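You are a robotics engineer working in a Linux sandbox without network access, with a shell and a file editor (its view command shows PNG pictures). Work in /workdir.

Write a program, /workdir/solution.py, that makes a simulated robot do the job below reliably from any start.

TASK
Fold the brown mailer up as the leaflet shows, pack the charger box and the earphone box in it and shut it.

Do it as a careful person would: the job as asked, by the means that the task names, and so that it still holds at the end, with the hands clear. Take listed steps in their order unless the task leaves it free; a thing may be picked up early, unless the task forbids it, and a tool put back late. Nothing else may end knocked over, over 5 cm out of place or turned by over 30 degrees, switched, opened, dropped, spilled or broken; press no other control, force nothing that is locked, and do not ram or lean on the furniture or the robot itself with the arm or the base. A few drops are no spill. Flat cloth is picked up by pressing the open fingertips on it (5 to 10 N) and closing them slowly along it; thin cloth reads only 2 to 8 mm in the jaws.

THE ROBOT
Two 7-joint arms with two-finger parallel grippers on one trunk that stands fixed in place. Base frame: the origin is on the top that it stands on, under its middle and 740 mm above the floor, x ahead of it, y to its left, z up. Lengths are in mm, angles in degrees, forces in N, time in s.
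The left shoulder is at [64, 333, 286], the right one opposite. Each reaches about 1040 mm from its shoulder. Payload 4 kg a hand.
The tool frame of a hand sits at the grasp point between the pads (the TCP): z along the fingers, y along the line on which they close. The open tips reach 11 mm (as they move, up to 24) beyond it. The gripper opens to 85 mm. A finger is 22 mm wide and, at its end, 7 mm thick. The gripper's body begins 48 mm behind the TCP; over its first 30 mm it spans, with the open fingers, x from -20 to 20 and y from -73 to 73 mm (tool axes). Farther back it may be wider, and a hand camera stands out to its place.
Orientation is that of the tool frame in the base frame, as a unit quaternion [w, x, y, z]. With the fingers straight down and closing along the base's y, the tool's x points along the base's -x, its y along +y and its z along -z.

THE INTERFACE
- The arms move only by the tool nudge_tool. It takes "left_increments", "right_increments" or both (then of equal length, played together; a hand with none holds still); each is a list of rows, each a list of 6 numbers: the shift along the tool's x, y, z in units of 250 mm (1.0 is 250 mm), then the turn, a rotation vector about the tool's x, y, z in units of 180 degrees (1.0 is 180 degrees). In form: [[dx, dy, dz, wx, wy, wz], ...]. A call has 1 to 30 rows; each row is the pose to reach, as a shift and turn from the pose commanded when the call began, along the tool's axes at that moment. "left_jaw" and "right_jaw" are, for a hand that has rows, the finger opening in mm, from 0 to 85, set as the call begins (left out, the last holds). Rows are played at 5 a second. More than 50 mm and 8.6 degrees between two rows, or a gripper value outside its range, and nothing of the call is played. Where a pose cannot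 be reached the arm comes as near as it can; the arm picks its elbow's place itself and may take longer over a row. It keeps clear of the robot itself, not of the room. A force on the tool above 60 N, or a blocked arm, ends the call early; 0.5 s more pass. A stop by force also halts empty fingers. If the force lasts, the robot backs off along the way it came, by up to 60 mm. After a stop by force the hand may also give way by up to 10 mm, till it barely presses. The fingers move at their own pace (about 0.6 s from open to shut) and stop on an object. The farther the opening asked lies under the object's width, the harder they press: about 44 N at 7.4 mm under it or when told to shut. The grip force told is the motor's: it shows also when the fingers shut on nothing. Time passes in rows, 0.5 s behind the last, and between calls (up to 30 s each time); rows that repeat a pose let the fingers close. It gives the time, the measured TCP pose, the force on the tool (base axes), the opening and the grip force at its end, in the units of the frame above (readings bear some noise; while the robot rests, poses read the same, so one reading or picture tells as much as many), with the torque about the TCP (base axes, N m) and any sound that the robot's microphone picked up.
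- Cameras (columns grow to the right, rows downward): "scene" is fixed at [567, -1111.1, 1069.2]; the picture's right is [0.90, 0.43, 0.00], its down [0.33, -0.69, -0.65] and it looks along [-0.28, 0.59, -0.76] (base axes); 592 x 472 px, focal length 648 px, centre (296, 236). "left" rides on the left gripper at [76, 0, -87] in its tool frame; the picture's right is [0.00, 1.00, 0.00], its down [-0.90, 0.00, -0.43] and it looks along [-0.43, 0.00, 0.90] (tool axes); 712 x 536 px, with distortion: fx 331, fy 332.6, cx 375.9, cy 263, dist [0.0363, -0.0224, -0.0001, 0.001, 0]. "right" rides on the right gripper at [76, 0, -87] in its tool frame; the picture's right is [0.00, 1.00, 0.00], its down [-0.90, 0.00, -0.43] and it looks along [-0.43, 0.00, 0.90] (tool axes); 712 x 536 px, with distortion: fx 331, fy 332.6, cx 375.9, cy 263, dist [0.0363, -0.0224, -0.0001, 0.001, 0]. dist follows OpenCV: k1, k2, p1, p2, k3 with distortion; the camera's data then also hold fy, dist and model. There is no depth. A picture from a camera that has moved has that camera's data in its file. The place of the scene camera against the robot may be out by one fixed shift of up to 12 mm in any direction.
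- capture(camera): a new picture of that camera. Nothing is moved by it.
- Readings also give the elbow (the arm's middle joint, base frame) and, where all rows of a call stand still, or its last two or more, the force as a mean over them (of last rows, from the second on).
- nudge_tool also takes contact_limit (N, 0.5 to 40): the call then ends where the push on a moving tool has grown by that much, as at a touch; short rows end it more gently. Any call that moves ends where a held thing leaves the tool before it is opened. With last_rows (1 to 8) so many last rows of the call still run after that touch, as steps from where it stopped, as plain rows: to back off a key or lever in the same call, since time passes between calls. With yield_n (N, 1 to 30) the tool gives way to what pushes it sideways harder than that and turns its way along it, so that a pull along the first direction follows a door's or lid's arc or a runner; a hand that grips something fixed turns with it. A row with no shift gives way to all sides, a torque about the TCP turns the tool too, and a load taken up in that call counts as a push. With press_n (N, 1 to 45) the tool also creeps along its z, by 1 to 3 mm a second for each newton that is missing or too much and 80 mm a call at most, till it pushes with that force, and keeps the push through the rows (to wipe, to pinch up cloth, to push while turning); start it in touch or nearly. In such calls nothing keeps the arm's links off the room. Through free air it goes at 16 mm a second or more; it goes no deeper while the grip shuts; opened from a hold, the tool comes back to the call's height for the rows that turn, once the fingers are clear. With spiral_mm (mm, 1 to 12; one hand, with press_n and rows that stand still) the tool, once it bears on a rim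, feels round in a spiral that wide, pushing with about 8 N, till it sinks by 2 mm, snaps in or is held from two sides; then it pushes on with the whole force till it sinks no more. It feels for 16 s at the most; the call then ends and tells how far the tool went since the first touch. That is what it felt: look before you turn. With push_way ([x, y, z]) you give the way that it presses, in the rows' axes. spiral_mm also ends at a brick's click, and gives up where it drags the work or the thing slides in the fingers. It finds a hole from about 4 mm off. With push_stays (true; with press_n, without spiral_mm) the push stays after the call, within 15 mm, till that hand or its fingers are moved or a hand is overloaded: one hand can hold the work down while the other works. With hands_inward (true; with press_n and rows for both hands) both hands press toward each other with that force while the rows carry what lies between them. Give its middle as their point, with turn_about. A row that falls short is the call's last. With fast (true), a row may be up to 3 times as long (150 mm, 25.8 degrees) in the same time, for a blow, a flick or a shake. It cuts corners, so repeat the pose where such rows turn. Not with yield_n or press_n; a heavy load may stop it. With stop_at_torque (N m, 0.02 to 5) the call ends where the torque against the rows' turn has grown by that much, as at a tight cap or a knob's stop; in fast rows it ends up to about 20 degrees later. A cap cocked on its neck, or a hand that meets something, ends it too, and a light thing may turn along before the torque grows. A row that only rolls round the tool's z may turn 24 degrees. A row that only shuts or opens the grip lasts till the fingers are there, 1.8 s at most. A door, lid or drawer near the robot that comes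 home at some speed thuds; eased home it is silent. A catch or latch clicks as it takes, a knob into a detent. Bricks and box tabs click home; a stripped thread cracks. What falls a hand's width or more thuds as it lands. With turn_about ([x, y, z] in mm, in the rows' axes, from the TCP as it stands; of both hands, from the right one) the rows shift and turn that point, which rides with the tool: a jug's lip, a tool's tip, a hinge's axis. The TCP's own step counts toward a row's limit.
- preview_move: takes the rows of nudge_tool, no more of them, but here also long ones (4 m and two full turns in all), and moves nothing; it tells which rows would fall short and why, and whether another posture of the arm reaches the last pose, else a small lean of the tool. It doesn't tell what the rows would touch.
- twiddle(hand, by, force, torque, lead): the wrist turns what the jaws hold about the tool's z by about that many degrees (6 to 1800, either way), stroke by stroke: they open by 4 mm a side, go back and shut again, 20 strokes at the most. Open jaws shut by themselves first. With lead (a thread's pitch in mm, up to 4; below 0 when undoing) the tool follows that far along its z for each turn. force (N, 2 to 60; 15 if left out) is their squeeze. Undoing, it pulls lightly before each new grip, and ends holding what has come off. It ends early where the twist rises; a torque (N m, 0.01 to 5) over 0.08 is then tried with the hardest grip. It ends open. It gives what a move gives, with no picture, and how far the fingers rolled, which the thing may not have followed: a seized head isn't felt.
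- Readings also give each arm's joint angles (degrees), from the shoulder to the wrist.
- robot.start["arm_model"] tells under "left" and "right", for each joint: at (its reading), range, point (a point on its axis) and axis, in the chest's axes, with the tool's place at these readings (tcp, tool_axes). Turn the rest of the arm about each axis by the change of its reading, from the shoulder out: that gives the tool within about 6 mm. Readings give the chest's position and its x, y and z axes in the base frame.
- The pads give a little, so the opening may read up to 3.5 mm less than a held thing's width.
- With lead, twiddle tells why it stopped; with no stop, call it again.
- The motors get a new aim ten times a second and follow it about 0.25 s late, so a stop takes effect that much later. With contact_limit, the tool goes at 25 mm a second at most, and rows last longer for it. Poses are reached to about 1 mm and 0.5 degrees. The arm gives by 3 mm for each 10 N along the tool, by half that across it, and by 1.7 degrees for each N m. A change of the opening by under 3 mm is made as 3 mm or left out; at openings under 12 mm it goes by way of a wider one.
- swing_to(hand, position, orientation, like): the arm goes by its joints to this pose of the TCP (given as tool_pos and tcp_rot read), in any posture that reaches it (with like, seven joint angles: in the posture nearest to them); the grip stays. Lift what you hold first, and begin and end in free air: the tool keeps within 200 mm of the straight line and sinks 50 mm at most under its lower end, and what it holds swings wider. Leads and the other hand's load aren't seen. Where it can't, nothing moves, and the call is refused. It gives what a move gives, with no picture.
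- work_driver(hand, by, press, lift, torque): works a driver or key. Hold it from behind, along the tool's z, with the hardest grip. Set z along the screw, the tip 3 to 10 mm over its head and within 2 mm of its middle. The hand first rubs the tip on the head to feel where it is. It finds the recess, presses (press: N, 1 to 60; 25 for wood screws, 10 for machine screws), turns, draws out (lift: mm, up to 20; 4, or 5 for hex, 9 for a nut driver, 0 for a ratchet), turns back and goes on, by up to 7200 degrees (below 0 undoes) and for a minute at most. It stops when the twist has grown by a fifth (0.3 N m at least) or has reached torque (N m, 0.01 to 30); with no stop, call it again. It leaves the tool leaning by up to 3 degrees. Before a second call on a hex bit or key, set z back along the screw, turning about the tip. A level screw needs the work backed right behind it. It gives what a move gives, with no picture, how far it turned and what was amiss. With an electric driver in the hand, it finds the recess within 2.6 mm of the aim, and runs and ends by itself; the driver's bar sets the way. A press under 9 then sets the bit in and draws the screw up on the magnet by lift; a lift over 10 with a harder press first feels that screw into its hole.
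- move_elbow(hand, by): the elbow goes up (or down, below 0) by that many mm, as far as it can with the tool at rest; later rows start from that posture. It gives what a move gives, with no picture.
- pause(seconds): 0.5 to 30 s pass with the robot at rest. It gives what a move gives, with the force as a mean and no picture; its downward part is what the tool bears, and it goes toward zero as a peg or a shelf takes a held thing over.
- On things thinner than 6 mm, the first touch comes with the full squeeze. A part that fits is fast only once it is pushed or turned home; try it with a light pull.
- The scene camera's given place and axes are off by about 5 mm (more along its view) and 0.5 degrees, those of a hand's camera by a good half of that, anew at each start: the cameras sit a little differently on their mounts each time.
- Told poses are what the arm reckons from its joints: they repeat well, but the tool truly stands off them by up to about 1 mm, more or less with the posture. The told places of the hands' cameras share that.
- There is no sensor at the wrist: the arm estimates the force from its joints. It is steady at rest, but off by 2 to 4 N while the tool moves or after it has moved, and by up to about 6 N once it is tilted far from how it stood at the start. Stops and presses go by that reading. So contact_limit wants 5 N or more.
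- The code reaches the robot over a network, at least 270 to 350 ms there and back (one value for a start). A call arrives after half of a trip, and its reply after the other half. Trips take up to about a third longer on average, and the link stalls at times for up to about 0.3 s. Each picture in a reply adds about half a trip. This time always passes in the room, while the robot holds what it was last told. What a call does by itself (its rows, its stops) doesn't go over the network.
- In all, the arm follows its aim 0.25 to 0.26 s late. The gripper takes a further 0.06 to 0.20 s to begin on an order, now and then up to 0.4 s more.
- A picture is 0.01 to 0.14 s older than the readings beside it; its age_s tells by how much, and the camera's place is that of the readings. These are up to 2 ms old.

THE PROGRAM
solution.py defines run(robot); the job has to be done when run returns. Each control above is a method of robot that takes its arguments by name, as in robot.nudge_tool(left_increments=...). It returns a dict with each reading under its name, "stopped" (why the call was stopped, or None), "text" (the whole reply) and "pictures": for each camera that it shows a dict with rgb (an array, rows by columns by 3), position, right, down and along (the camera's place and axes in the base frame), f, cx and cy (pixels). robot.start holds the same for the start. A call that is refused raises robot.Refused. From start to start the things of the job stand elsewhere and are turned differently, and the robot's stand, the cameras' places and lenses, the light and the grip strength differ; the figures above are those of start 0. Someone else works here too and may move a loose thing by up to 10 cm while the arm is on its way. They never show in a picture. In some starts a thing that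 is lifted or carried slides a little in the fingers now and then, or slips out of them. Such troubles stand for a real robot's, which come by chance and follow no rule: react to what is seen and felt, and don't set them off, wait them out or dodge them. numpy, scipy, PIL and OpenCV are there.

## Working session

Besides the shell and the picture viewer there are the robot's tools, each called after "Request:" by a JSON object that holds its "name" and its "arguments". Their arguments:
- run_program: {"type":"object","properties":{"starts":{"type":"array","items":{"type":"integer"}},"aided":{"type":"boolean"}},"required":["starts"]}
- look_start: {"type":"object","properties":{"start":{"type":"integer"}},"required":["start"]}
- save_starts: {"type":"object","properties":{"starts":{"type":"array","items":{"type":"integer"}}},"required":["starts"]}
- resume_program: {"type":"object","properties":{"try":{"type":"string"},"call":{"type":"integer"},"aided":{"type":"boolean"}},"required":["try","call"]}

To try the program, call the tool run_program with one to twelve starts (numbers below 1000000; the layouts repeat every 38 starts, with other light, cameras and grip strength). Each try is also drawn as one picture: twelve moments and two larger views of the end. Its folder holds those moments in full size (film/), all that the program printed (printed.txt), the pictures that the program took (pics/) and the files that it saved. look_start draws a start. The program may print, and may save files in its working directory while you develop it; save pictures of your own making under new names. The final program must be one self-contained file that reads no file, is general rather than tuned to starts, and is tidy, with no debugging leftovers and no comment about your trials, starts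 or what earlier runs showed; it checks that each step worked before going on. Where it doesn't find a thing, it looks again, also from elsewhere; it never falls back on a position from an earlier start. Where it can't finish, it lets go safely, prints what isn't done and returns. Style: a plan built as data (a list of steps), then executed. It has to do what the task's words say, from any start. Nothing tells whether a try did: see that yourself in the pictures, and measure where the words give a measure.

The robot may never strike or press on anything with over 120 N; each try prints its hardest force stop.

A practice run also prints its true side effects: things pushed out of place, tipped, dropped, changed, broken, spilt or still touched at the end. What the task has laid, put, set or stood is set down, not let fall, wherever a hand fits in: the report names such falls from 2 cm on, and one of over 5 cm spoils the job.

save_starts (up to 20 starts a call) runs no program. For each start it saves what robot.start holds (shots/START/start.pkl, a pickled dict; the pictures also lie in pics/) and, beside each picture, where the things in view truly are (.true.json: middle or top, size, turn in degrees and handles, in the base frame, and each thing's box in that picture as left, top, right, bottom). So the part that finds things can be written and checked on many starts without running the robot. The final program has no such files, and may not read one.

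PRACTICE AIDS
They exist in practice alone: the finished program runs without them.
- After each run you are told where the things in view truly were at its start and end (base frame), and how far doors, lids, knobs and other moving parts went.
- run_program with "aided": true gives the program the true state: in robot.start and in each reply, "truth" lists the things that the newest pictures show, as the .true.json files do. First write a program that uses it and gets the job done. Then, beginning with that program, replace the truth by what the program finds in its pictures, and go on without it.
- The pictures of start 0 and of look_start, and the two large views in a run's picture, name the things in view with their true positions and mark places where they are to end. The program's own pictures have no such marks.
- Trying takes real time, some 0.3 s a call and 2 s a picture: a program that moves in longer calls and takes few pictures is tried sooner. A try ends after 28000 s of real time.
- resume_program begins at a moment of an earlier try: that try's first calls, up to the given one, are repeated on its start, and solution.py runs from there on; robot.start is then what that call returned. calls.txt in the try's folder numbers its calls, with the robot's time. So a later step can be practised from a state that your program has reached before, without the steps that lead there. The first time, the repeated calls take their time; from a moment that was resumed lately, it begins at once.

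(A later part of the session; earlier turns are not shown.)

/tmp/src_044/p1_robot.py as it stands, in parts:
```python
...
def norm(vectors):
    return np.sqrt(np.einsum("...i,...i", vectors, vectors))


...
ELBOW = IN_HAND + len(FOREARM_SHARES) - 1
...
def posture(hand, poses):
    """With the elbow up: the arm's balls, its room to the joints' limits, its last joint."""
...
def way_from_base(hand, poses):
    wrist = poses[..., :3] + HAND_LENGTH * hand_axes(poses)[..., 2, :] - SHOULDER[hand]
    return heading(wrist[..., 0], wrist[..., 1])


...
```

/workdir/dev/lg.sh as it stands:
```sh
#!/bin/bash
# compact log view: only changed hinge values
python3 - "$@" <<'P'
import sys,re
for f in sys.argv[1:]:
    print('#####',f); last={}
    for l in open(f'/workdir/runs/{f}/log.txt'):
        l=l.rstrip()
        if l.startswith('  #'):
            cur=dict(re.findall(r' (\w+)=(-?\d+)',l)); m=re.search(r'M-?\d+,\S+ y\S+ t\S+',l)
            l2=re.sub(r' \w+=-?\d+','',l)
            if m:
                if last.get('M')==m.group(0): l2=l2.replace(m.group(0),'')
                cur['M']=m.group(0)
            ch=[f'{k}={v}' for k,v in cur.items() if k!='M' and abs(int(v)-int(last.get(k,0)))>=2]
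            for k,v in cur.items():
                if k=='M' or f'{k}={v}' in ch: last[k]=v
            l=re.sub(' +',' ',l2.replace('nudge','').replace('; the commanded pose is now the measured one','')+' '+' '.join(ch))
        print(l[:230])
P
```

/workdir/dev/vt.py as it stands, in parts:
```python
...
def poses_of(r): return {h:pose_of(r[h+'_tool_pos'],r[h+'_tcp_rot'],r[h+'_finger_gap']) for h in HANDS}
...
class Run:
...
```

```bash
cd /workdir; for k in 76 87 112; do dev/lg.sh 044_start$k | cut -c1-200 | awk '/== right side/{f=1} /== left back ear/{f=0} /== left side/{f=1} /== left wing/{f=0} f' | grep -A10 "room\|g5[0-9]\.[0-9] l" | grep "room\| g5[0-9]\| g3[5-9]\| g2[0-9]\| g9\.\| g[0-9]\.[0-9] l.*[RL]i=\| g30\.\|L[23] g0\|R[23] g0" | grep -v "g33\|g2\.[0-9]" | sed 's/M[-0-9,]* y[-0-9]* //' | cut -c1-150; done
```

```text
 room 15.6 left hold [-52.  -56.5  26.  180.  -24.   -0.   34. ] way [120.  47. 128. -90.  28.   0.   0.]
 #166 410s L3 g0.0 l[0 0 1] r[0 0 0] 
 #185 456s L6 g53.5 l[0 0 2] r[-1 1 -1] 
 #186 461s L19 g53.2 l[2 -1 2] r[-2 1 -1] t0 Rbe=90 Rfe=90 Ri=52 Ro=90 Rt=86
 #187 463s L1 g38.4 l[0 0 0] r[-1 0 -1] t0 Ri=57 Rt=96
 #188 465s L1 g22.4 l[0 0 2] r[0 0 -1] stopped in row 1 (left hand): the held thing left the tool B=86 Ri=86 Rt=81
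 #189 466s L1 g22.7 l[0 0 1] r[-2 0 0] t0 
 #190 467s L1 g9.2 l[-1 3 2] r[-1 -1 0] t0 Ri=110 Rt=69
 #191 470s L6 g30.5 l[-1 -1 0] r[-2 0 0] t0 Ri=101 Rt=77
 #192 472s L3 g0.0 l[1 0 2] r[-2 0 0] Ri=99 Rt=79
 #193 473s L3 g0.0 l[1 0 17] r[-2 0 0] lag[-1.7 2. -7.7] Ri=95 Rt=84
 #194 474s L3 g0.0 l[0 0 31] r[-2 0 0] lag[ -3.3 3.6 -15.1] B=88 Ri=85 Rt=94
 room 24.3 right hold [ 52.  -56.5  26.    0.   24.    0.   34. ] way [-120.   47.  128.  -90.  -28.    0.    0.]
 #265 642s R6 g52.9 l[0 0 3] r[2 0 1] 
 #266 646s R19 g53.5 l[0 0 0] r[0 0 4] t1 Lfe=89 Li=53 Lo=89 Lt=86
 #267 648s R1 g38.4 l[0 -1 0] r[0 1 1] t1 Li=56 Lt=97
 #268 650s R1 g23.2 l[0 -2 -1] r[0 2 2] t1 stopped in row 1 (right hand): the held thing left the tool Li=87 Lt=80
 #269 651s R1 g22.7 l[0 -2 0] r[-1 1 2] t1 
 #270 652s R1 g9.2 l[-1 -3 -1] r[-1 5 1] t0 Li=105 Lt=74 Ri=87
 #271 655s R6 g30.0 l[0 0 0] r[-1 1 0] t1 Li=99 Lt=80
 #272 656s R3 g0.0 l[0 0 0] r[-1 0 0] t0 
 #273 658s R3 g0.0 l[0 0 -2] r[-1 1 18] t0 lag[-2.3 0.6 -7.2] Li=97
 #274 659s R3 g0.0 l[0 1 -2] r[0 1 35] t0 lag[ -4.4 1.2 -14.1] Li=85 Lt=94
 room 16.0 left hold [-52.  -56.5  26.  180.  -36.   -0.   34. ] way [120.  47. 128. -90.  28.   0.   0.]
 #190 456s L2 g0.0 l[0 0 -1] r[0 0 0] 
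 #209 501s L6 g52.9 l[0 0 0] r[2 -1 0] 
 #210 505s L19 g53.6 l[0 3 4] r[1 -3 -1] t0 B=86 Rbe=90 Rfe=90 Ri=45 Ro=90 Rt=91
 #211 507s L1 g36.6 l[0 0 0] r[1 -3 -1] t0 Ri=57 Rt=97
 #212 508s L1 g27.4 l[0 -2 0] r[1 0 0] t0 lag[ 0. 1.1 -1.1] Ri=69 Rt=93
 #213 510s L1 g9.2 l[1 -2 1] r[1 0 0] t0 lag[-0.2 -0.3 -2.2] Ri=108 Rt=71
 #214 512s L6 g30.3 l[0 -1 -2] r[2 -1 0] Ri=99 Rt=79
 #215 514s L3 g0.0 l[0 0 0] r[2 -1 0] 
 #216 515s L3 g0.0 l[1 -2 7] r[1 -1 0] lag[-0.7 2.2 -7.6] 
 #217 517s L3 g0.0 l[0 -1 18] r[1 -1 0] lag[ -1.8 4.8 -15.3] B=88 Ri=93 Rt=85
 #218 518s L3 g0.0 l[0 -1 31] r[1 0 0] lag[ -2.8 7.3 -23.1] Ri=85 Rt=94
 room 30.3 right hold [ 52.  -56.5  26.    0.   24.    0.   34. ] way [-120.   47.  128.  -90.  -28.    0.    0.]
 #278 643s R6 g53.3 l[0 0 3] r[3 -1 0] 
 #279 648s R19 g54.0 l[1 0 0] r[0 -3 4] t0 Li=42 Lo=90 Lt=94
 #280 649s R1 g38.5 l[0 1 -2] r[2 -2 0] t0 Li=53 Lt=99
 #281 651s R1 g27.4 l[1 -1 -2] r[2 0 1] t0 lag[-0.4 -1.3 -0.7] Li=69 Lt=92
 #282 652s R1 g9.2 l[1 0 0] r[0 0 4] t0 lag[-0.1 -0.4 -1.6] Li=108 Lt=72
 #283 655s R6 g30.0 l[0 0 -1] r[1 -1 0] t0 Li=99 Lt=80
 #284 656s R3 g0.0 l[0 0 -1] r[1 0 0] 
 #285 658s R3 g0.0 l[1 1 -1] r[1 0 16] t0 lag[-2.5 -0.1 -6.9] Li=93 Lt=86
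 #286 659s R3 g0.0 l[0 -1 -2] r[1 0 36] lag[ -4.9 0.4 -14.3] Li=85 Lt=95
 room 17.9 left hold [-52.  -56.5  26.  180.  -36.   -0.   34. ] way [120.  47. 128. -90.  28.   0.   0.]
 #190 445s L2 g0.0 l[0 0 1] r[0 0 0] lag[ 0. -0.7 1.4] 
 #209 490s L6 g53.2 l[0 0 1] r[1 2 0] Rbe=84
 #210 495s L19 g55.2 l[0 4 8] r[1 0 0] t0 B=87 Rbe=90 Rfe=90 Ri=38 Ro=90 Rt=97
 #211 496s L1 g38.4 l[0 3 2] r[1 0 0] Ri=54 Rt=99
 #212 498s L1 g29.2 l[0 -2 2] r[0 4 0] t0 lag[-0.6 2. -1. ] Ri=65 Rt=95
 #213 500s L1 g9.2 l[0 0 6] r[0 2 -1] t0 lag[-0.5 0.2 -2.4] Ri=109 Rt=71
 #214 502s L6 g30.4 l[0 0 1] r[1 2 -1] t0 Ri=98 Rt=80
 #215 503s L3 g0.0 l[0 0 2] r[1 2 -1] 
 #216 505s L3 g0.0 l[1 -1 10] r[1 2 -1] lag[-0.9 3. -8.3] 
 #217 506s L3 g0.0 l[0 -1 20] r[1 2 -1] lag[ -1.9 5.5 -15.4] Ri=89 Rt=89
 #218 508s L3 g0.0 l[0 0 32] r[1 2 -1] lag[ -3.3 8.2 -23.2] Ri=85 Rt=94
 room 30.1 right hold [ 52.  -56.5  26.    0.   24.    0.   34. ] way [-120.   47.  128.  -90.  -28.    0.    0.]
 #275 626s R6 g53.2 l[-1 0 0] r[0 1 -2] 
 #281 644s R3 g0.0 l[0 0 1] r[1 2 0] Li=50 Lo=47 Lt=64
 #282 646s R3 g0.0 l[0 0 1] r[2 1 10] lag[-1.9 -0.2 -3.6] Li=52 Lt=67
 #283 647s R3 g0.0 l[-1 -1 1] r[2 0 32] lag[ -4. 1.1 -11.3] Lbe=85 Li=42 Lo=44 Lt=77
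 #284 649s R4 g0.0 l[-1 0 0] r[1 1 0] Li=45 Lt=56
 room 42.1 right hold [ 52.  -56.5  26.    0.   24.    0.   34. ] way [-120.   47.  128.  -90.  -28.    0.    0.]
 #296 667s R6 g53.2 l[0 0 0] r[1 2 0] 
 #297 672s R19 g54.0 l[-1 1 0] r[1 0 3] t2 Lbe=89 Lfe=89 Li=73 Lo=86 Lt=68
 #298 673s R1 g38.4 l[-1 -1 0] r[1 4 -1] t1 Li=84 Lo=88 Lt=73
 #299 675s R1 g25.6 l[0 -4 -1] r[1 8 0] t1 lag[-0.1 -1.5 -0.5] Li=86 Lt=81
 #300 676s R1 g9.6 l[-1 -6 -1] r[0 9 2] t1 lag[ 0.4 -2.6 -0.9] F=89 Li=110 Lo=90 Lt=70
 #301 680s R6 g30.4 l[-1 0 0] r[0 2 0] t1 Li=101 Lt=78
 #302 681s R3 g0.0 l[-1 0 0] r[0 2 0] t1 
 #303 683s R3 g0.0 l[0 0 0] r[0 3 18] t2 lag[-2.7 0.6 -6.8] Li=98 Lt=80
 #304 684s R3 g0.0 l[0 0 0] r[0 1 37] lag[ -4.6 0.8 -13.4] Li=91 Lt=88
```

```bash
cd /workdir; for k in 76 87 112; do dev/lg.sh 044_start$k | cut -c1-200 | awk '/== right side/{f=1} /== left back ear/{f=0} /== left side/{f=1} /== left wing/{f=0} f' | grep -A2 "[LR]2[5-9] g0.0.*[RL]o=\|[LR]30 g0.0.*[RL]o=" | sed 's/M[-0-9,]* y[-0-9]* //' | cut -c1-150; done; dev/lg.sh 044_start112 | cut -c1-200 | awk '/== left side/{f=1} /== left wing/{f=0} f' | sed -n 10,32p
```

```text
 #178 436s L29 g0.0 l[-1 0 1] r[-1 1 -2] t0 lag[ 0.7 -1.3 -0.3] Rbe=89 Rfe=89 Ri=56 Ro=90 Rt=92
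 #179 440s pause l[-1 0 1] r[-1 1 -2] 
 #180 443s L11 g0.0 l[0 0 1] r[-1 1 -1] Rbe=86 Rfe=86 Ri=29 Ro=45 Rt=51
--
 #258 622s R29 g0.0 l[0 -2 0] r[0 4 4] B=87 F=89 Lfe=89 Li=51 Lo=90 Lt=99
 #259 626s pause l[0 -3 0] r[0 4 4] t1 
 #260 629s R11 g0.0 l[0 0 3] r[1 0 0] t2 Lfe=86 Li=27 Lo=42 Lt=56 Lw=7
 #202 482s L29 g0.0 l[0 -3 0] r[2 0 0] t0 B=84 Rbe=89 Rfe=89 Ri=52 Ro=90 Rt=94
 #203 486s pause l[0 -2 0] r[2 0 0] 
 #204 489s L11 g0.0 l[2 -1 0] r[2 0 1] Rbe=86 Rfe=87 Ri=24 Ro=38 Rt=46
--
 #271 624s R29 g0.0 l[0 0 1] r[1 1 1] t2 B=87 Li=49 Lo=90 Lt=99
 #272 628s pause l[0 0 0] r[1 0 1] t2 
 #273 631s R11 g0.0 l[1 0 0] r[0 -1 -1] Li=26 Lo=41 Lt=56 Lw=6
 #202 471s L29 g0.0 l[0 -2 2] r[1 2 -1] B=85 Rbe=89 Rfe=89 Ri=48 Ro=90 Rt=98
 #203 475s pause l[0 -2 2] r[1 2 0] t0 
 #204 478s L11 g0.0 l[-1 0 0] r[1 1 0] t0 lag[-1. 0.6 -0.9] Rbe=83 Rfe=87 Ri=22 Ro=40 Rt=50
--
 #268 608s R29 g0.0 l[-1 -1 0] r[1 9 16] t2 lag[ 0.4 -2.1 -4.5] B=87 F=89 Lfe=89 Li=61 Lo=89 Lt=98
 #269 611s pause l[-1 -2 -1] r[1 7 17] t2 
 #270 614s R11 g0.0 l[0 0 0] r[0 1 1] t2 Lfe=86 Li=33 Lo=49 Lt=56 Lw=5
   see [257, 258, 259] 0.2s 0.70 n436 lead99 err [-0.8 -1.9 -0.6] Rbe 84/89
 work
 #260 586s R10 g0.0 l[0 0 0] r[0 2 0] 
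 #261 588s R6 g0.0 l[0 1 0] r[-1 0 1] M278,-317,3 y89 t1 B=91 Lid=6 Lw=8
 #262 590s pause l[0 1 0] r[-1 0 1] M277,-318,3 y89 t1 F=91
 #263 593s R10 g0.0 l[0 0 1] r[1 5 0] M276,-317,2 y89 t1 Lid=1 Lw=1
 #264 595s R8 g0.0 l[0 0 1] r[2 3 0] 
 #265 597s L4 g2.8 l[-1 1 0] r[2 3 0] M276,-316,15 y89 t6 
 #266 599s R6 g0.0 l[-1 2 0] r[0 2 -2] 
 #267 601s L4 g3.2 l[0 0 1] r[0 2 -2] M277,-317,2 y89 t0 Li=5 Lo=11 Lt=6
 #268 608s R29 g0.0 l[-1 -1 0] r[1 9 16] M277,-303,5 y89 t2 lag[ 0.4 -2.1 -4.5] B=87 F=89 Lfe=89 Li=61 Lo=89 Lt=98
 #269 611s pause l[-1 -2 -1] r[1 7 17] M276,-304,5 y89 t2 
 #270 614s R11 g0.0 l[0 0 0] r[0 1 1] M277,-303,5 y89 t2 Lfe=86 Li=33 Lo=49 Lt=56 Lw=5
 #271 618s R12 g0.0 l[0 0 0] r[1 2 0] M277,-302,5 y89 t2 
 #272 620s R6 g0.0 l[0 2 0] r[-1 0 1] M280,-303,6 y90 t2 B=89 F=91
 #273 622s pause l[0 3 0] r[-1 0 1] M279,-303,6 y91 t2 
 #274 624s R10 g0.0 l[-1 0 0] r[0 2 1] M277,-302,5 y89 t2 Lw=7
 #275 626s R6 g53.2 l[-1 0 0] r[0 1 -2] 
 #276 631s R19 g76.8 l[-1 -5 0] r[0 10 22] M274,-306,5 y89 t2 Lfe=88 Li=87 Lo=77 Lt=34
 #277 633s R1 g72.4 l[-1 -8 0] r[1 12 13] M274,-308,6 y89 t3 Li=80 Lt=39
 #278 634s R1 g72.0 l[-1 -8 0] r[1 16 11] M274,-309,6 y89 t3 lag[ 0.7 -5.5 -3.7] 
 #279 635s R1 g72.0 l[-2 -9 0] r[2 20 14] M274,-310,7 y89 t3 lag[ 0.7 -6.6 -4.9] 
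 #280 643s R6 g31.2 l[0 -1 1] r[2 2 0] M277,-303,5 y89 t2 Lbe=87 Lfe=86 Li=45 Lo=50 Lt=57
```

```bash
cd /workdir; dev/lg.sh 044_start94 | cut -c1-220 | grep -v "   box \|at call" | awk '/== flap/{f=1} f' | head -90
```

```text
== flap
   drag right [  0.  -56.5  26.    0.   24.    0.   34. ] [ 320. -480.  285.]
 #69 199s L6 g44.0 l[0 1 0] r[0 0 0] M301,-381,2 y-67 t0 stopped in row 4 (left hand): the held thing left the tool 
 #70 200s L3 g44.0 l[0 0 0] r[0 0 0] 
 #71 204s R13 g34.0 l[0 0 0] r[1 0 0] 
 #72 206s R5 g34.0 l[0 0 0] r[1 0 2] 
 #73 207s R1 g2.8 l[0 0 0] r[1 1 1] M300,-381,2 y-67 t0 F=90
 #74 210s L10 g44.0 l[1 0 0] r[1 0 0] 
 #75 212s R6 g2.8 l[0 0 1] r[0 0 1] M320,-480,2 y-75 t0 
   see [76, 77] 0.1s 0.74 n285 lead99 err [-0.5  0.1  0. ]
 room 27.7 right hold [-30. 145.   3. 210. -26. -15.  44.] way [  0.  305.9   1.4  90.   20.   -0.    0. ]
 #78 215s R1 g34.0 l[0 0 1] r[0 0 1] M321,-480,2 y-75 t0 F=86
 #79 217s R6 g34.0 l[0 0 1] r[0 -1 1] 
 #80 222s L20 g44.0 l[1 2 1] r[0 -1 1] 
 #81 225s L14 g44.0 l[0 1 1] r[0 -1 1] lag[-0.1 -1.6 3.6] 
 #82 227s L5 g44.0 l[-1 1 0] r[0 -1 1] 
 #83 229s L6 g44.8 l[-2 5 11] r[0 -1 1] M322,-482,2 y-75 t0 lag[ -0.3 2.7 -11.6] 
 #84 231s L3 g45.6 l[-2 5 17] r[0 -1 1] lag[ -1.7 4.8 -19.9] 
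 #85 232s L3 g46.8 l[-2 7 25] r[0 -1 1] lag[ -3. 7.1 -28.3] 
 #86 234s L3 g44.0 l[-1 3 2] r[0 -1 1] stopped in row 3 (left hand): the arm was blocked 
 #87 236s L14 g44.0 l[0 2 1] r[0 -1 1] stopped in row 1 (left hand): the held thing left the tool 
 #88 240s L14 g44.0 l[-1 2 3] r[0 -1 1] M323,-482,2 y-75 t0 stopped in row 14 (left hand): the arm was blocked 
 #89 244s L14 g44.0 l[-1 1 2] r[0 -1 1] M323,-483,2 y-75 t0 stopped in row 14 (left hand): the arm was blocked 
 #90 248s R16 g0.0 l[-2 1 2] r[2 0 0] lag[-0.6 -1.2 -1.7] 
   see [91, 92, 93] 0.1s 0.73 n305 lead99 err [-0.9  0.9 -0.3]
 work
 #94 251s R3 g0.0 l[-2 1 2] r[0 0 1] 
 #95 253s R6 g0.0 l[-2 2 2] r[2 0 0] M322,-483,2 y-75 t0 
 #96 258s R17 g0.0 l[-1 1 2] r[0 0 0] M301,-481,2 y-77 t0 lag[61.3 16.1 -0.2] 
   edge beyond 63.4 [-61.3 -16.1   0.2]
 #97 260s R10 g0.0 l[-1 1 2] r[0 -1 0] 
 #98 262s R5 g0.0 l[-1 1 2] r[0 1 1] 
HALT the card's edge slipped off the fingers
 #99 264s L5 g44.0 l[0 0 1] r[0 1 1] M301,-480,2 y-77 t0 lag[-0.8 -0.8 2. ] 
 #100 269s L20 g44.0 l[0 1 0] r[0 1 1] 
 #101 271s L3 g44.0 l[0 0 1] r[0 1 1] lag[-1.1 -0.6 2.8] 
   view left [ 546.9 -312.7  161.2  -59.7   -0.1   29.9   44. ]
   see [102, 103] 0.6s 0.72 n425 lead99 err [-0.8  0.6  0. ]
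 room 27.7 right hold [-30. 145.   3. 210. -26. -15.  44.] way [  0.  305.9   1.4  90.   20.   -0.    0. ]
 #104 278s L21 g44.0 l[0 0 0] r[0 1 1] 
 #105 279s L3 g44.0 l[0 0 1] r[0 1 2] 
 #106 281s L5 g44.0 l[0 0 -1] r[0 1 1] lag[-0.4 -0.2 -1.5] 
 #107 283s L6 g44.8 l[-2 5 11] r[0 1 1] M302,-482,2 y-77 t0 lag[ -0.5 1.9 -11.9] 
 #108 284s L3 g45.6 l[-3 5 18] r[0 1 1] lag[ -1.6 4.3 -20.1] 
 #109 286s L3 g46.3 l[-2 6 25] r[0 1 2] lag[ -3.1 6.5 -28.2] 
 #110 288s L3 g44.0 l[0 1 2] r[0 1 2] stopped in row 3 (left hand): the arm was blocked 
 #111 292s L13 g44.0 l[-1 2 2] r[0 1 2] M303,-482,2 y-77 t0 stopped in row 13 (left hand): the arm was blocked 
 #112 293s L13 g44.0 l[0 1 1] r[0 1 2] stopped in row 1 (left hand): the held thing left the tool 
 #113 297s L13 g44.0 l[-1 1 4] r[0 1 2] stopped in row 13 (left hand): the arm was blocked 
 #114 298s R2 g0.0 l[-1 1 4] r[1 0 1] 
   see [115, 116, 117] 0.1s 0.68 n297 lead99 err [-1.5  0.5 -0.1]
 work
 #118 302s R3 g0.0 l[-1 1 4] r[0 0 0] 
 #119 304s R6 g0.0 l[-1 1 4] r[3 0 1] M301,-481,2 y-78 t0 
 #120 308s R17 g0.0 l[-1 1 4] r[0 0 0] M281,-479,2 y-79 t0 lag[61.7 13.9 0.2] 
   edge beyond 63.3 [-61.7 -13.9  -0.2]
 #121 311s R10 g0.0 l[-1 1 4] r[0 0 1] 
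 #122 313s R5 g0.0 l[-1 1 4] r[1 0 -1] 
HALT the card's edge slipped off the fingers
 #123 315s L5 g44.0 l[0 0 1] r[1 0 0] M281,-478,2 y-79 t0 lag[-0.7 -0.2 1.4] 
 #124 320s L21 g44.0 l[1 1 1] r[1 0 0] 
 #125 321s L3 g44.0 l[0 1 0] r[1 0 0] lag[-0.7 -0.5 1.7] 
   view left [ 527.8 -319.8  162.3  -60.    -0.    29.9   44. ]
   see [126, 127] 0.5s 0.72 n421 lead99 err [-1.   0.1 -0.3]
 room 27.6 right hold [-30. 145.   3. 210. -26. -15.  44.] way [  0.  305.9   1.4  90.   20.   -0.    0. ]
 #128 328s L20 g44.0 l[-1 0 0] r[1 0 0] 
 #129 330s L4 g44.0 l[0 1 0] r[1 0 0] 
 #130 332s L5 g44.0 l[0 0 1] r[1 0 0] 
 #131 334s L6 g44.8 l[-3 4 12] r[1 0 0] M282,-480,2 y-79 t0 lag[ 0. 2.2 -11.7] 
 #132 336s L3 g45.6 l[-3 4 19] r[1 0 0] lag[ -1.4 4.9 -20. ] 
 #133 337s L3 g46.8 l[-3 5 27] r[1 0 0] lag[ -2.7 7.2 -28.3] 
 #134 339s L3 g44.0 l[0 0 1] r[1 0 0] stopped in row 3 (left hand): the arm was blocked 
 #135 340s L13 g44.0 l[0 1 2] r[1 0 0] stopped in row 1 (left hand): the held thing left the tool 
 #136 344s L13 g44.0 l[-1 1 2] r[1 0 0] M282,-481,2 y-79 t0 stopped in row 13 (left hand): the arm was blocked 
 #137 349s L14 g44.0 l[0 0 4] r[1 0 0] M283,-481,2 y-80 t0 stopped in row 14 (left hand): the arm was blocked 
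 #138 350s R2 g0.0 l[0 0 4] r[0 0 0] 
   see [139, 140, 141] 0.1s 0.69 n293 lead99 err [-1.5  0.8  0.4]
 work
 #142 353s R3 g0.0 l[-1 0 4] r[0 -1 0] 
 #143 355s R6 g0.0 l[-1 0 4] r[3 0 2] M282,-481,2 y-80 t0 lag[-1.8 0.7 0. ] 
 #144 360s R17 g0.0 l[-1 0 2] r[0 -1 0] M261,-478,2 y-82 t0 lag[57. 10. 0.5] 
   edge beyond 57.9 [-57.  -10.   -0.5]
 #145 362s R9 g0.0 l[-1 0 2] r[0 -1 0] 
 #146 364s R5 g0.0 l[-1 1 2] r[0 0 1] 
HALT the card's edge slipped off the fingers
 #147 366s L5 g44.0 l[0 2 0] r[0 0 1] M261,-477,2 y-82 t0 lag[-0.3 -0.3 2.6] 
 #148 371s L20 g44.0 l[0 0 0] r[0 0 1] 
 #149 374s L8 g44.0 l[0 2 0] r[0 0 1] lag[-0.6 -0.4 2.6] 
   view left [ 489.9 -366.5  103.4  -29.9   -0.1   29.9   44. ]
   see [150, 151] 0.5s 0.74 n399 lead99 err [-1.5  0.4  0.4]
```

```bash
cd /workdir; nproc; free -m | head -2; dev/lg.sh 044_start81 | cut -c1-200 | grep -v "   box \|at call" | awk '/== /{f=1} f' | head -70; cat > /tmp/j.py <<'E'
exec(open('/workdir/dev/vt.py').read())
import sys
R=Run(sys.argv[1]); last=None
for id in sorted(R.rec['caps']):
    r=R.rec['caps'][id]['reading']
    if id[1]=='scene' or id[0]>int(sys.argv[2]): continue
    h=id[1]; p=poses_of(r)[h]; b,room,j7=posture(h,p)
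    print(id,np.array(r[h+'_joint angles']),'tip',p[:6],'elbow off',round(norm(b[ELBOW]-r[h+'_elbow'])),'way',round(way_from_base(h,p)))
E
python3 /tmp/j.py 044_start81 62
```

```text
2
               total        used        free      shared  buff/cache   available
Mem:            3984         288        3782          13          75        3695
== front wall
   parks earphone box right [-27.   0.   8. 180.  12. -10.  74.] [  80. -600.    0.]
 #22 80s L9 g85.1 l[0 0 0] r[-2 1 0] lag[ 1.1 0.6 -0.9] 
 #23 83s R9 g74.1 l[0 0 0] r[-1 0 2] lag[-1.1 -0.1 -1. ] 
 #24 85s move_ l[0 0 0] r[-1 0 1] right hand out of reach, approached as far as the arm can: row 1 
   found earphone box [ 12.9 223.3  43.1] err [-0.1 -0.7  0.1] z,tilt [9. 0.] in mailer [257.2 144.1]
 #26 89s R8 g74.1 l[0 0 0] r[-3 0 1] 
 #27 91s R1 g50.2 l[0 0 0] r[-2 0 3] 
 #28 93s R5 g50.2 l[0 0 0] r[-2 1 0] lag[ 1.4 -0.5 0.1] 
 #29 98s R20 g50.2 l[0 0 0] r[-1 1 1] 
 #30 104s R20 g50.2 l[0 0 0] r[-2 0 0] 
 #31 108s R17 g50.2 l[0 0 0] r[-1 0 1] 
 #32 109s move_ l[0 0 0] r[-2 2 2] right hand out of reach, approached as far as the arm can: row 1 
   in hand [-1.3  0.5  2.2  0.3 -0.  -0.1  0. ] [0.7 0.5 1.8 0.6 1.3 1.  0. ] 0.84
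   held err [-1.   1.2 -0.1] tilt 10.0
 #34 112s R7 g50.2 l[0 0 0] r[-2 -1 15] lag[ 0.2 -0.2 -4. ] 
 #35 115s R1 g74.9 l[0 0 0] r[-1 0 1] lag[-0. -0.8 -4.2] 
 #36 116s R3 g74.9 l[0 0 0] r[0 0 0] 
   parks charger box right [ 0.  0.  5.  0. 36.  0. 74.] [ 240. -640.    0.]
 #37 124s R21 g74.9 l[0 0 0] r[-1 0 1] 
 #38 127s R11 g74.9 l[0 0 0] r[0 1 1] 
 #39 130s move_ l[0 0 0] r[0 2 0] right hand out of reach, approached as far as the arm can: row 1 
   found charger box [ 210.  -333.3   38.8] err [ 0.   1.7 -0.2] z,tilt [10.  0.] in mailer [-308.3  -33.3]
 #41 133s R8 g74.5 l[0 0 0] r[-1 0 0] 
 #42 135s R1 g52.1 l[0 0 0] r[-1 0 0] 
 #43 137s R5 g52.1 l[0 0 0] r[-2 1 0] 
 #44 140s R8 g52.1 l[0 0 0] r[1 -1 1] 
 #45 142s move_ l[0 0 0] r[-1 2 0] right hand out of reach, approached as far as the arm can: row 1 
   in hand [ 1.8 -0.8  0.6 -0.3  0.1 -0.3  0. ] [1.1 0.6 0.4 0.7 0.4 0.8 0. ] 0.91
   held err [0.8 0.3 0.2] tilt 0.0
 #47 145s R7 g52.1 l[0 0 0] r[-1 0 2] 
 #48 146s R1 g74.1 l[0 0 0] r[-1 0 0] 
 #49 148s R3 g74.1 l[0 -1 0] r[0 0 0] 
 room 16.8 right hold [-60.  25.   3. 120. -15.  26.  44.] way [ -60. -140.   -1.  -90.    0.    0.    0.]
 #50 154s L25 g43.7 l[1 0 -1] r[-1 0 0] lag[-0.5 0.1 3.4] 
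 #51 156s move_ l[1 -2 0] r[-1 0 0] left hand out of reach, approached as far as the arm can: row 1 
 #52 157s L5 g43.7 l[0 -1 0] r[-1 0 0] 
 #53 160s L6 g44.8 l[-3 -1 23] r[-1 0 0] lag[ 1.8 2.8 -11.3] 
 #54 161s L2 g45.6 l[-2 -1 31] r[-1 0 0] lag[ 1.6 3.9 -15.4] 
 #55 165s R13 g0.0 l[-2 -2 31] r[-3 0 0] lag[-1.5 0.7 1.7] 
 #56 167s move_ l[-2 -1 31] r[-2 0 0] right hand out of reach, approached as far as the arm can: row 1 
   see [57, 58, 59] 0.1s 0.76 n271 lead99 err [-1.   0.2 -0.2]
 work
 #60 170s R3 g0.0 l[-2 -1 32] r[-1 1 1] 
 #61 172s R6 g0.0 l[-2 -1 32] r[0 2 3] right hand out of reach, approached as far as the arm can: row 4 (row 4: joint 1 at its end (1 is at the shoulder); short by 4.0 mm and 0.0 degrees) 
 #62 173s R17 g0.0 l[-2 -1 32] r[0 1 4] right hand out of reach, approached as far as the arm can: row 1 (row 1: joint 1 at its end (1 is at the shoulder); short by 9.0 mm and 0.0 degrees) 
   edge beyond -21.8 [ 21.8  -0.4 -38.2]
 #63 174s R1 g0.0 l[-2 -1 31] r[-4 0 6] lag[ 2.6 -0.8 -0.1] 
 #64 176s R6 g0.0 l[-2 -1 31] r[0 0 2] right hand out of reach, approached as far as the arm can: row 5 (row 5: joint 1 at its end (1 is at the shoulder); short by 7.0 mm and 0.0 degrees) 
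 #65 177s R19 g0.0 l[-2 -1 31] r[0 -1 -1] right hand out of reach, approached as far as the arm can: row 1 (row 1: joint 1 at its end (1 is at the shoulder); short by 7.0 mm and 0.0 degrees) 
   short 50.3
 #66 178s R7 g0.0 l[-2 -1 32] r[3 -1 8] right hand out of reach, approached as far as the arm can: row 2 (row 2: joint 1 at its end (1 is at the shoulder); short by 8.0 mm and 0.0 degrees) 
   short 46.6
 #67 180s R6 g0.0 l[-2 -1 32] r[8 0 22] right hand out of reach, approached as far as the arm can: row 2 (row 2: joint 1 at its end (1 is at the shoulder); short by 9.0 mm and 0.0 degrees) 
   short 46.6
 #68 181s R6 g0.0 l[-2 -1 31] r[8 0 30] right hand out of reach, approached as far as the arm can: row 1 (row 1: joint 1 at its end (1 is at the shoulder); short by 5.0 mm and 0.0 degrees) 
 #69 194s pause l[-2 -1 31] r[8 0 30] 
 #70 196s R18 g0.0 l[0 0 3] r[-1 0 0] M142,-26,2 y89 t0 stopped in row 4 (left hand): the force on the tool passed its limit at 60 N (the readings are from after the stop) right hand out of reach, app
 #71 198s R4 g0.0 l[0 0 3] r[-1 2 1] 
HALT stopped in row 4 (left hand): the force on the tool passed its limit at 60 N (the readings are from after the stop); the commanded pose is now the measured one
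 #72 200s L6 g43.3 l[1 -1 -1] r[-1 2 1] lag[ 8.8 4.6 -16.7] 
 #73 204s L13 g43.3 l[0 -1 0] r[-1 1 1] lag[ 7.4 4.2 -14.6] 
HALT the left hand didn't get through: it fell short
   view left [ 189.6  -11.3  157.6 -149.9  -29.1    0.6   44. ]
   see [74, 75] 1.2s 0.54 n259 lead99 err [-0.9  0.4  0.5] Lfe -22/0 Rfe -9/0 F 80/0
 #76 211s L17 g43.3 l[2 0 0] r[-1 1 1] 
   view left [143.8  -7.4 128.  -30.1 -15.2  -0.3  44. ]
   see [74, 75, 77] 1.6s 0.52 n412 lead99 err [-1.2 -0.6  0.5] Lfe -7/0 Rfe -8/0 F 80/0
 #78 218s L19 g43.3 l[0 0 0] r[-1 2 1] 
   view left [267.4  10.7 195.   90.2  21.1  21.2  44. ]
(0, 'left') [  9.9  36.1 -29.5  73.5  17.5  74.8 140.9] tip [534.6  97.  213.2 179.9  -0.   -0. ] elbow off 76 way -26
(0, 'right') [  17.9   31.8   54.5   80.7  -25.8   80.5 -143.3] tip [ 529.9 -448.2  252.6 -180.    -0.1   -0. ] elbow off 117 way -14
(4, 'left') [ 11.2   0.6 -19.4  84.5   0.3  94.8  59.2] tip [330.1 170.1 400.  -89.8  -0.2  -0. ] elbow off 6 way -31
(5, 'right') [36.   0.   5.4 85.1  0.2 94.9 59.6] tip [ 330.3 -169.5  399.9   90.3   -0.1    0.2] elbow off 6 way 31
(8, 'left') [  4.9 -12.2 -27.9  86.7   7.8  83.2 -32.7] tip [360.1 169.6 469.8  -0.1 -25.   -0.1] elbow off 55 way -45
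(9, 'right') [ 36.6 -11.   -5.6  87.2  15.3  84.9 -41.5] tip [ 360.2 -170.8  470.7   -0.4  -25.    -0.2] elbow off 7 way 45
(11, 'left') [  7.5   5.6 -21.9 118.8 -29.3  67.7 -15.5] tip [201.7  72.5 241.6   0.1  21.3  21.5] elbow off 19 way -28
(14, 'left') [ 16.1   2.8 -39.5 110.3 -14.4  65.4 130.4] tip [171.7  25.3 264.4 179.8  10.7  10.7] elbow off 16 way -54
(17, 'right') [ 35.6  26.1  -8.   89.6 -16.8  87.5 -39.3] tip [242.5 -23.9 241.6  -0.1  30.4   0.1] elbow off 23 way 41
(21, 'right') [ 23.1  29.7 -26.2  88.   -9.1  85.2 134. ] tip [ 257.9  -24.4  234.  -179.9   29.5    0. ] elbow off 67 way 40
(25, 'right') [ 80.9  44.3 -11.   83.4 -10.   54.3 140.1] tip [  -6.2  205.1   79.  -136.9   15.8    0.8] elbow off 39 way 87
(33, 'right') [  79.4  -24.6  156.2  137.    45.6   30.8 -142.9] tip [  52.  -599.6   53.9 -179.8   11.9    0.1] elbow off 52 way -77
(40, 'right') [174.  -36.2 148.9 129.8  29.3  59.7 -11.8] tip [ 210.8 -334.9   75.3   38.3   28.3   22.3] elbow off 98 way 21
(46, 'right') [127.  -47.8 162.9  98.6  36.2  71.1  15.2] tip [ 240.8 -639.6   50.2    0.4   36.2    0.1] elbow off 57 way -39
(58, 'left') [ 87.4  52.5 -15.6  93.1  39.2  63.9  22.2] tip [ 140.   -88.2    5.6 -148.   -25.5  -15.6] elbow off 62 way -97
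(59, 'right') [ 175.4  -58.3  102.1  124.9   68.7   63.7 -109.9] tip [309.  -83.4  43.5   1.9  -0.3   0.2] elbow off 301 way 45
```

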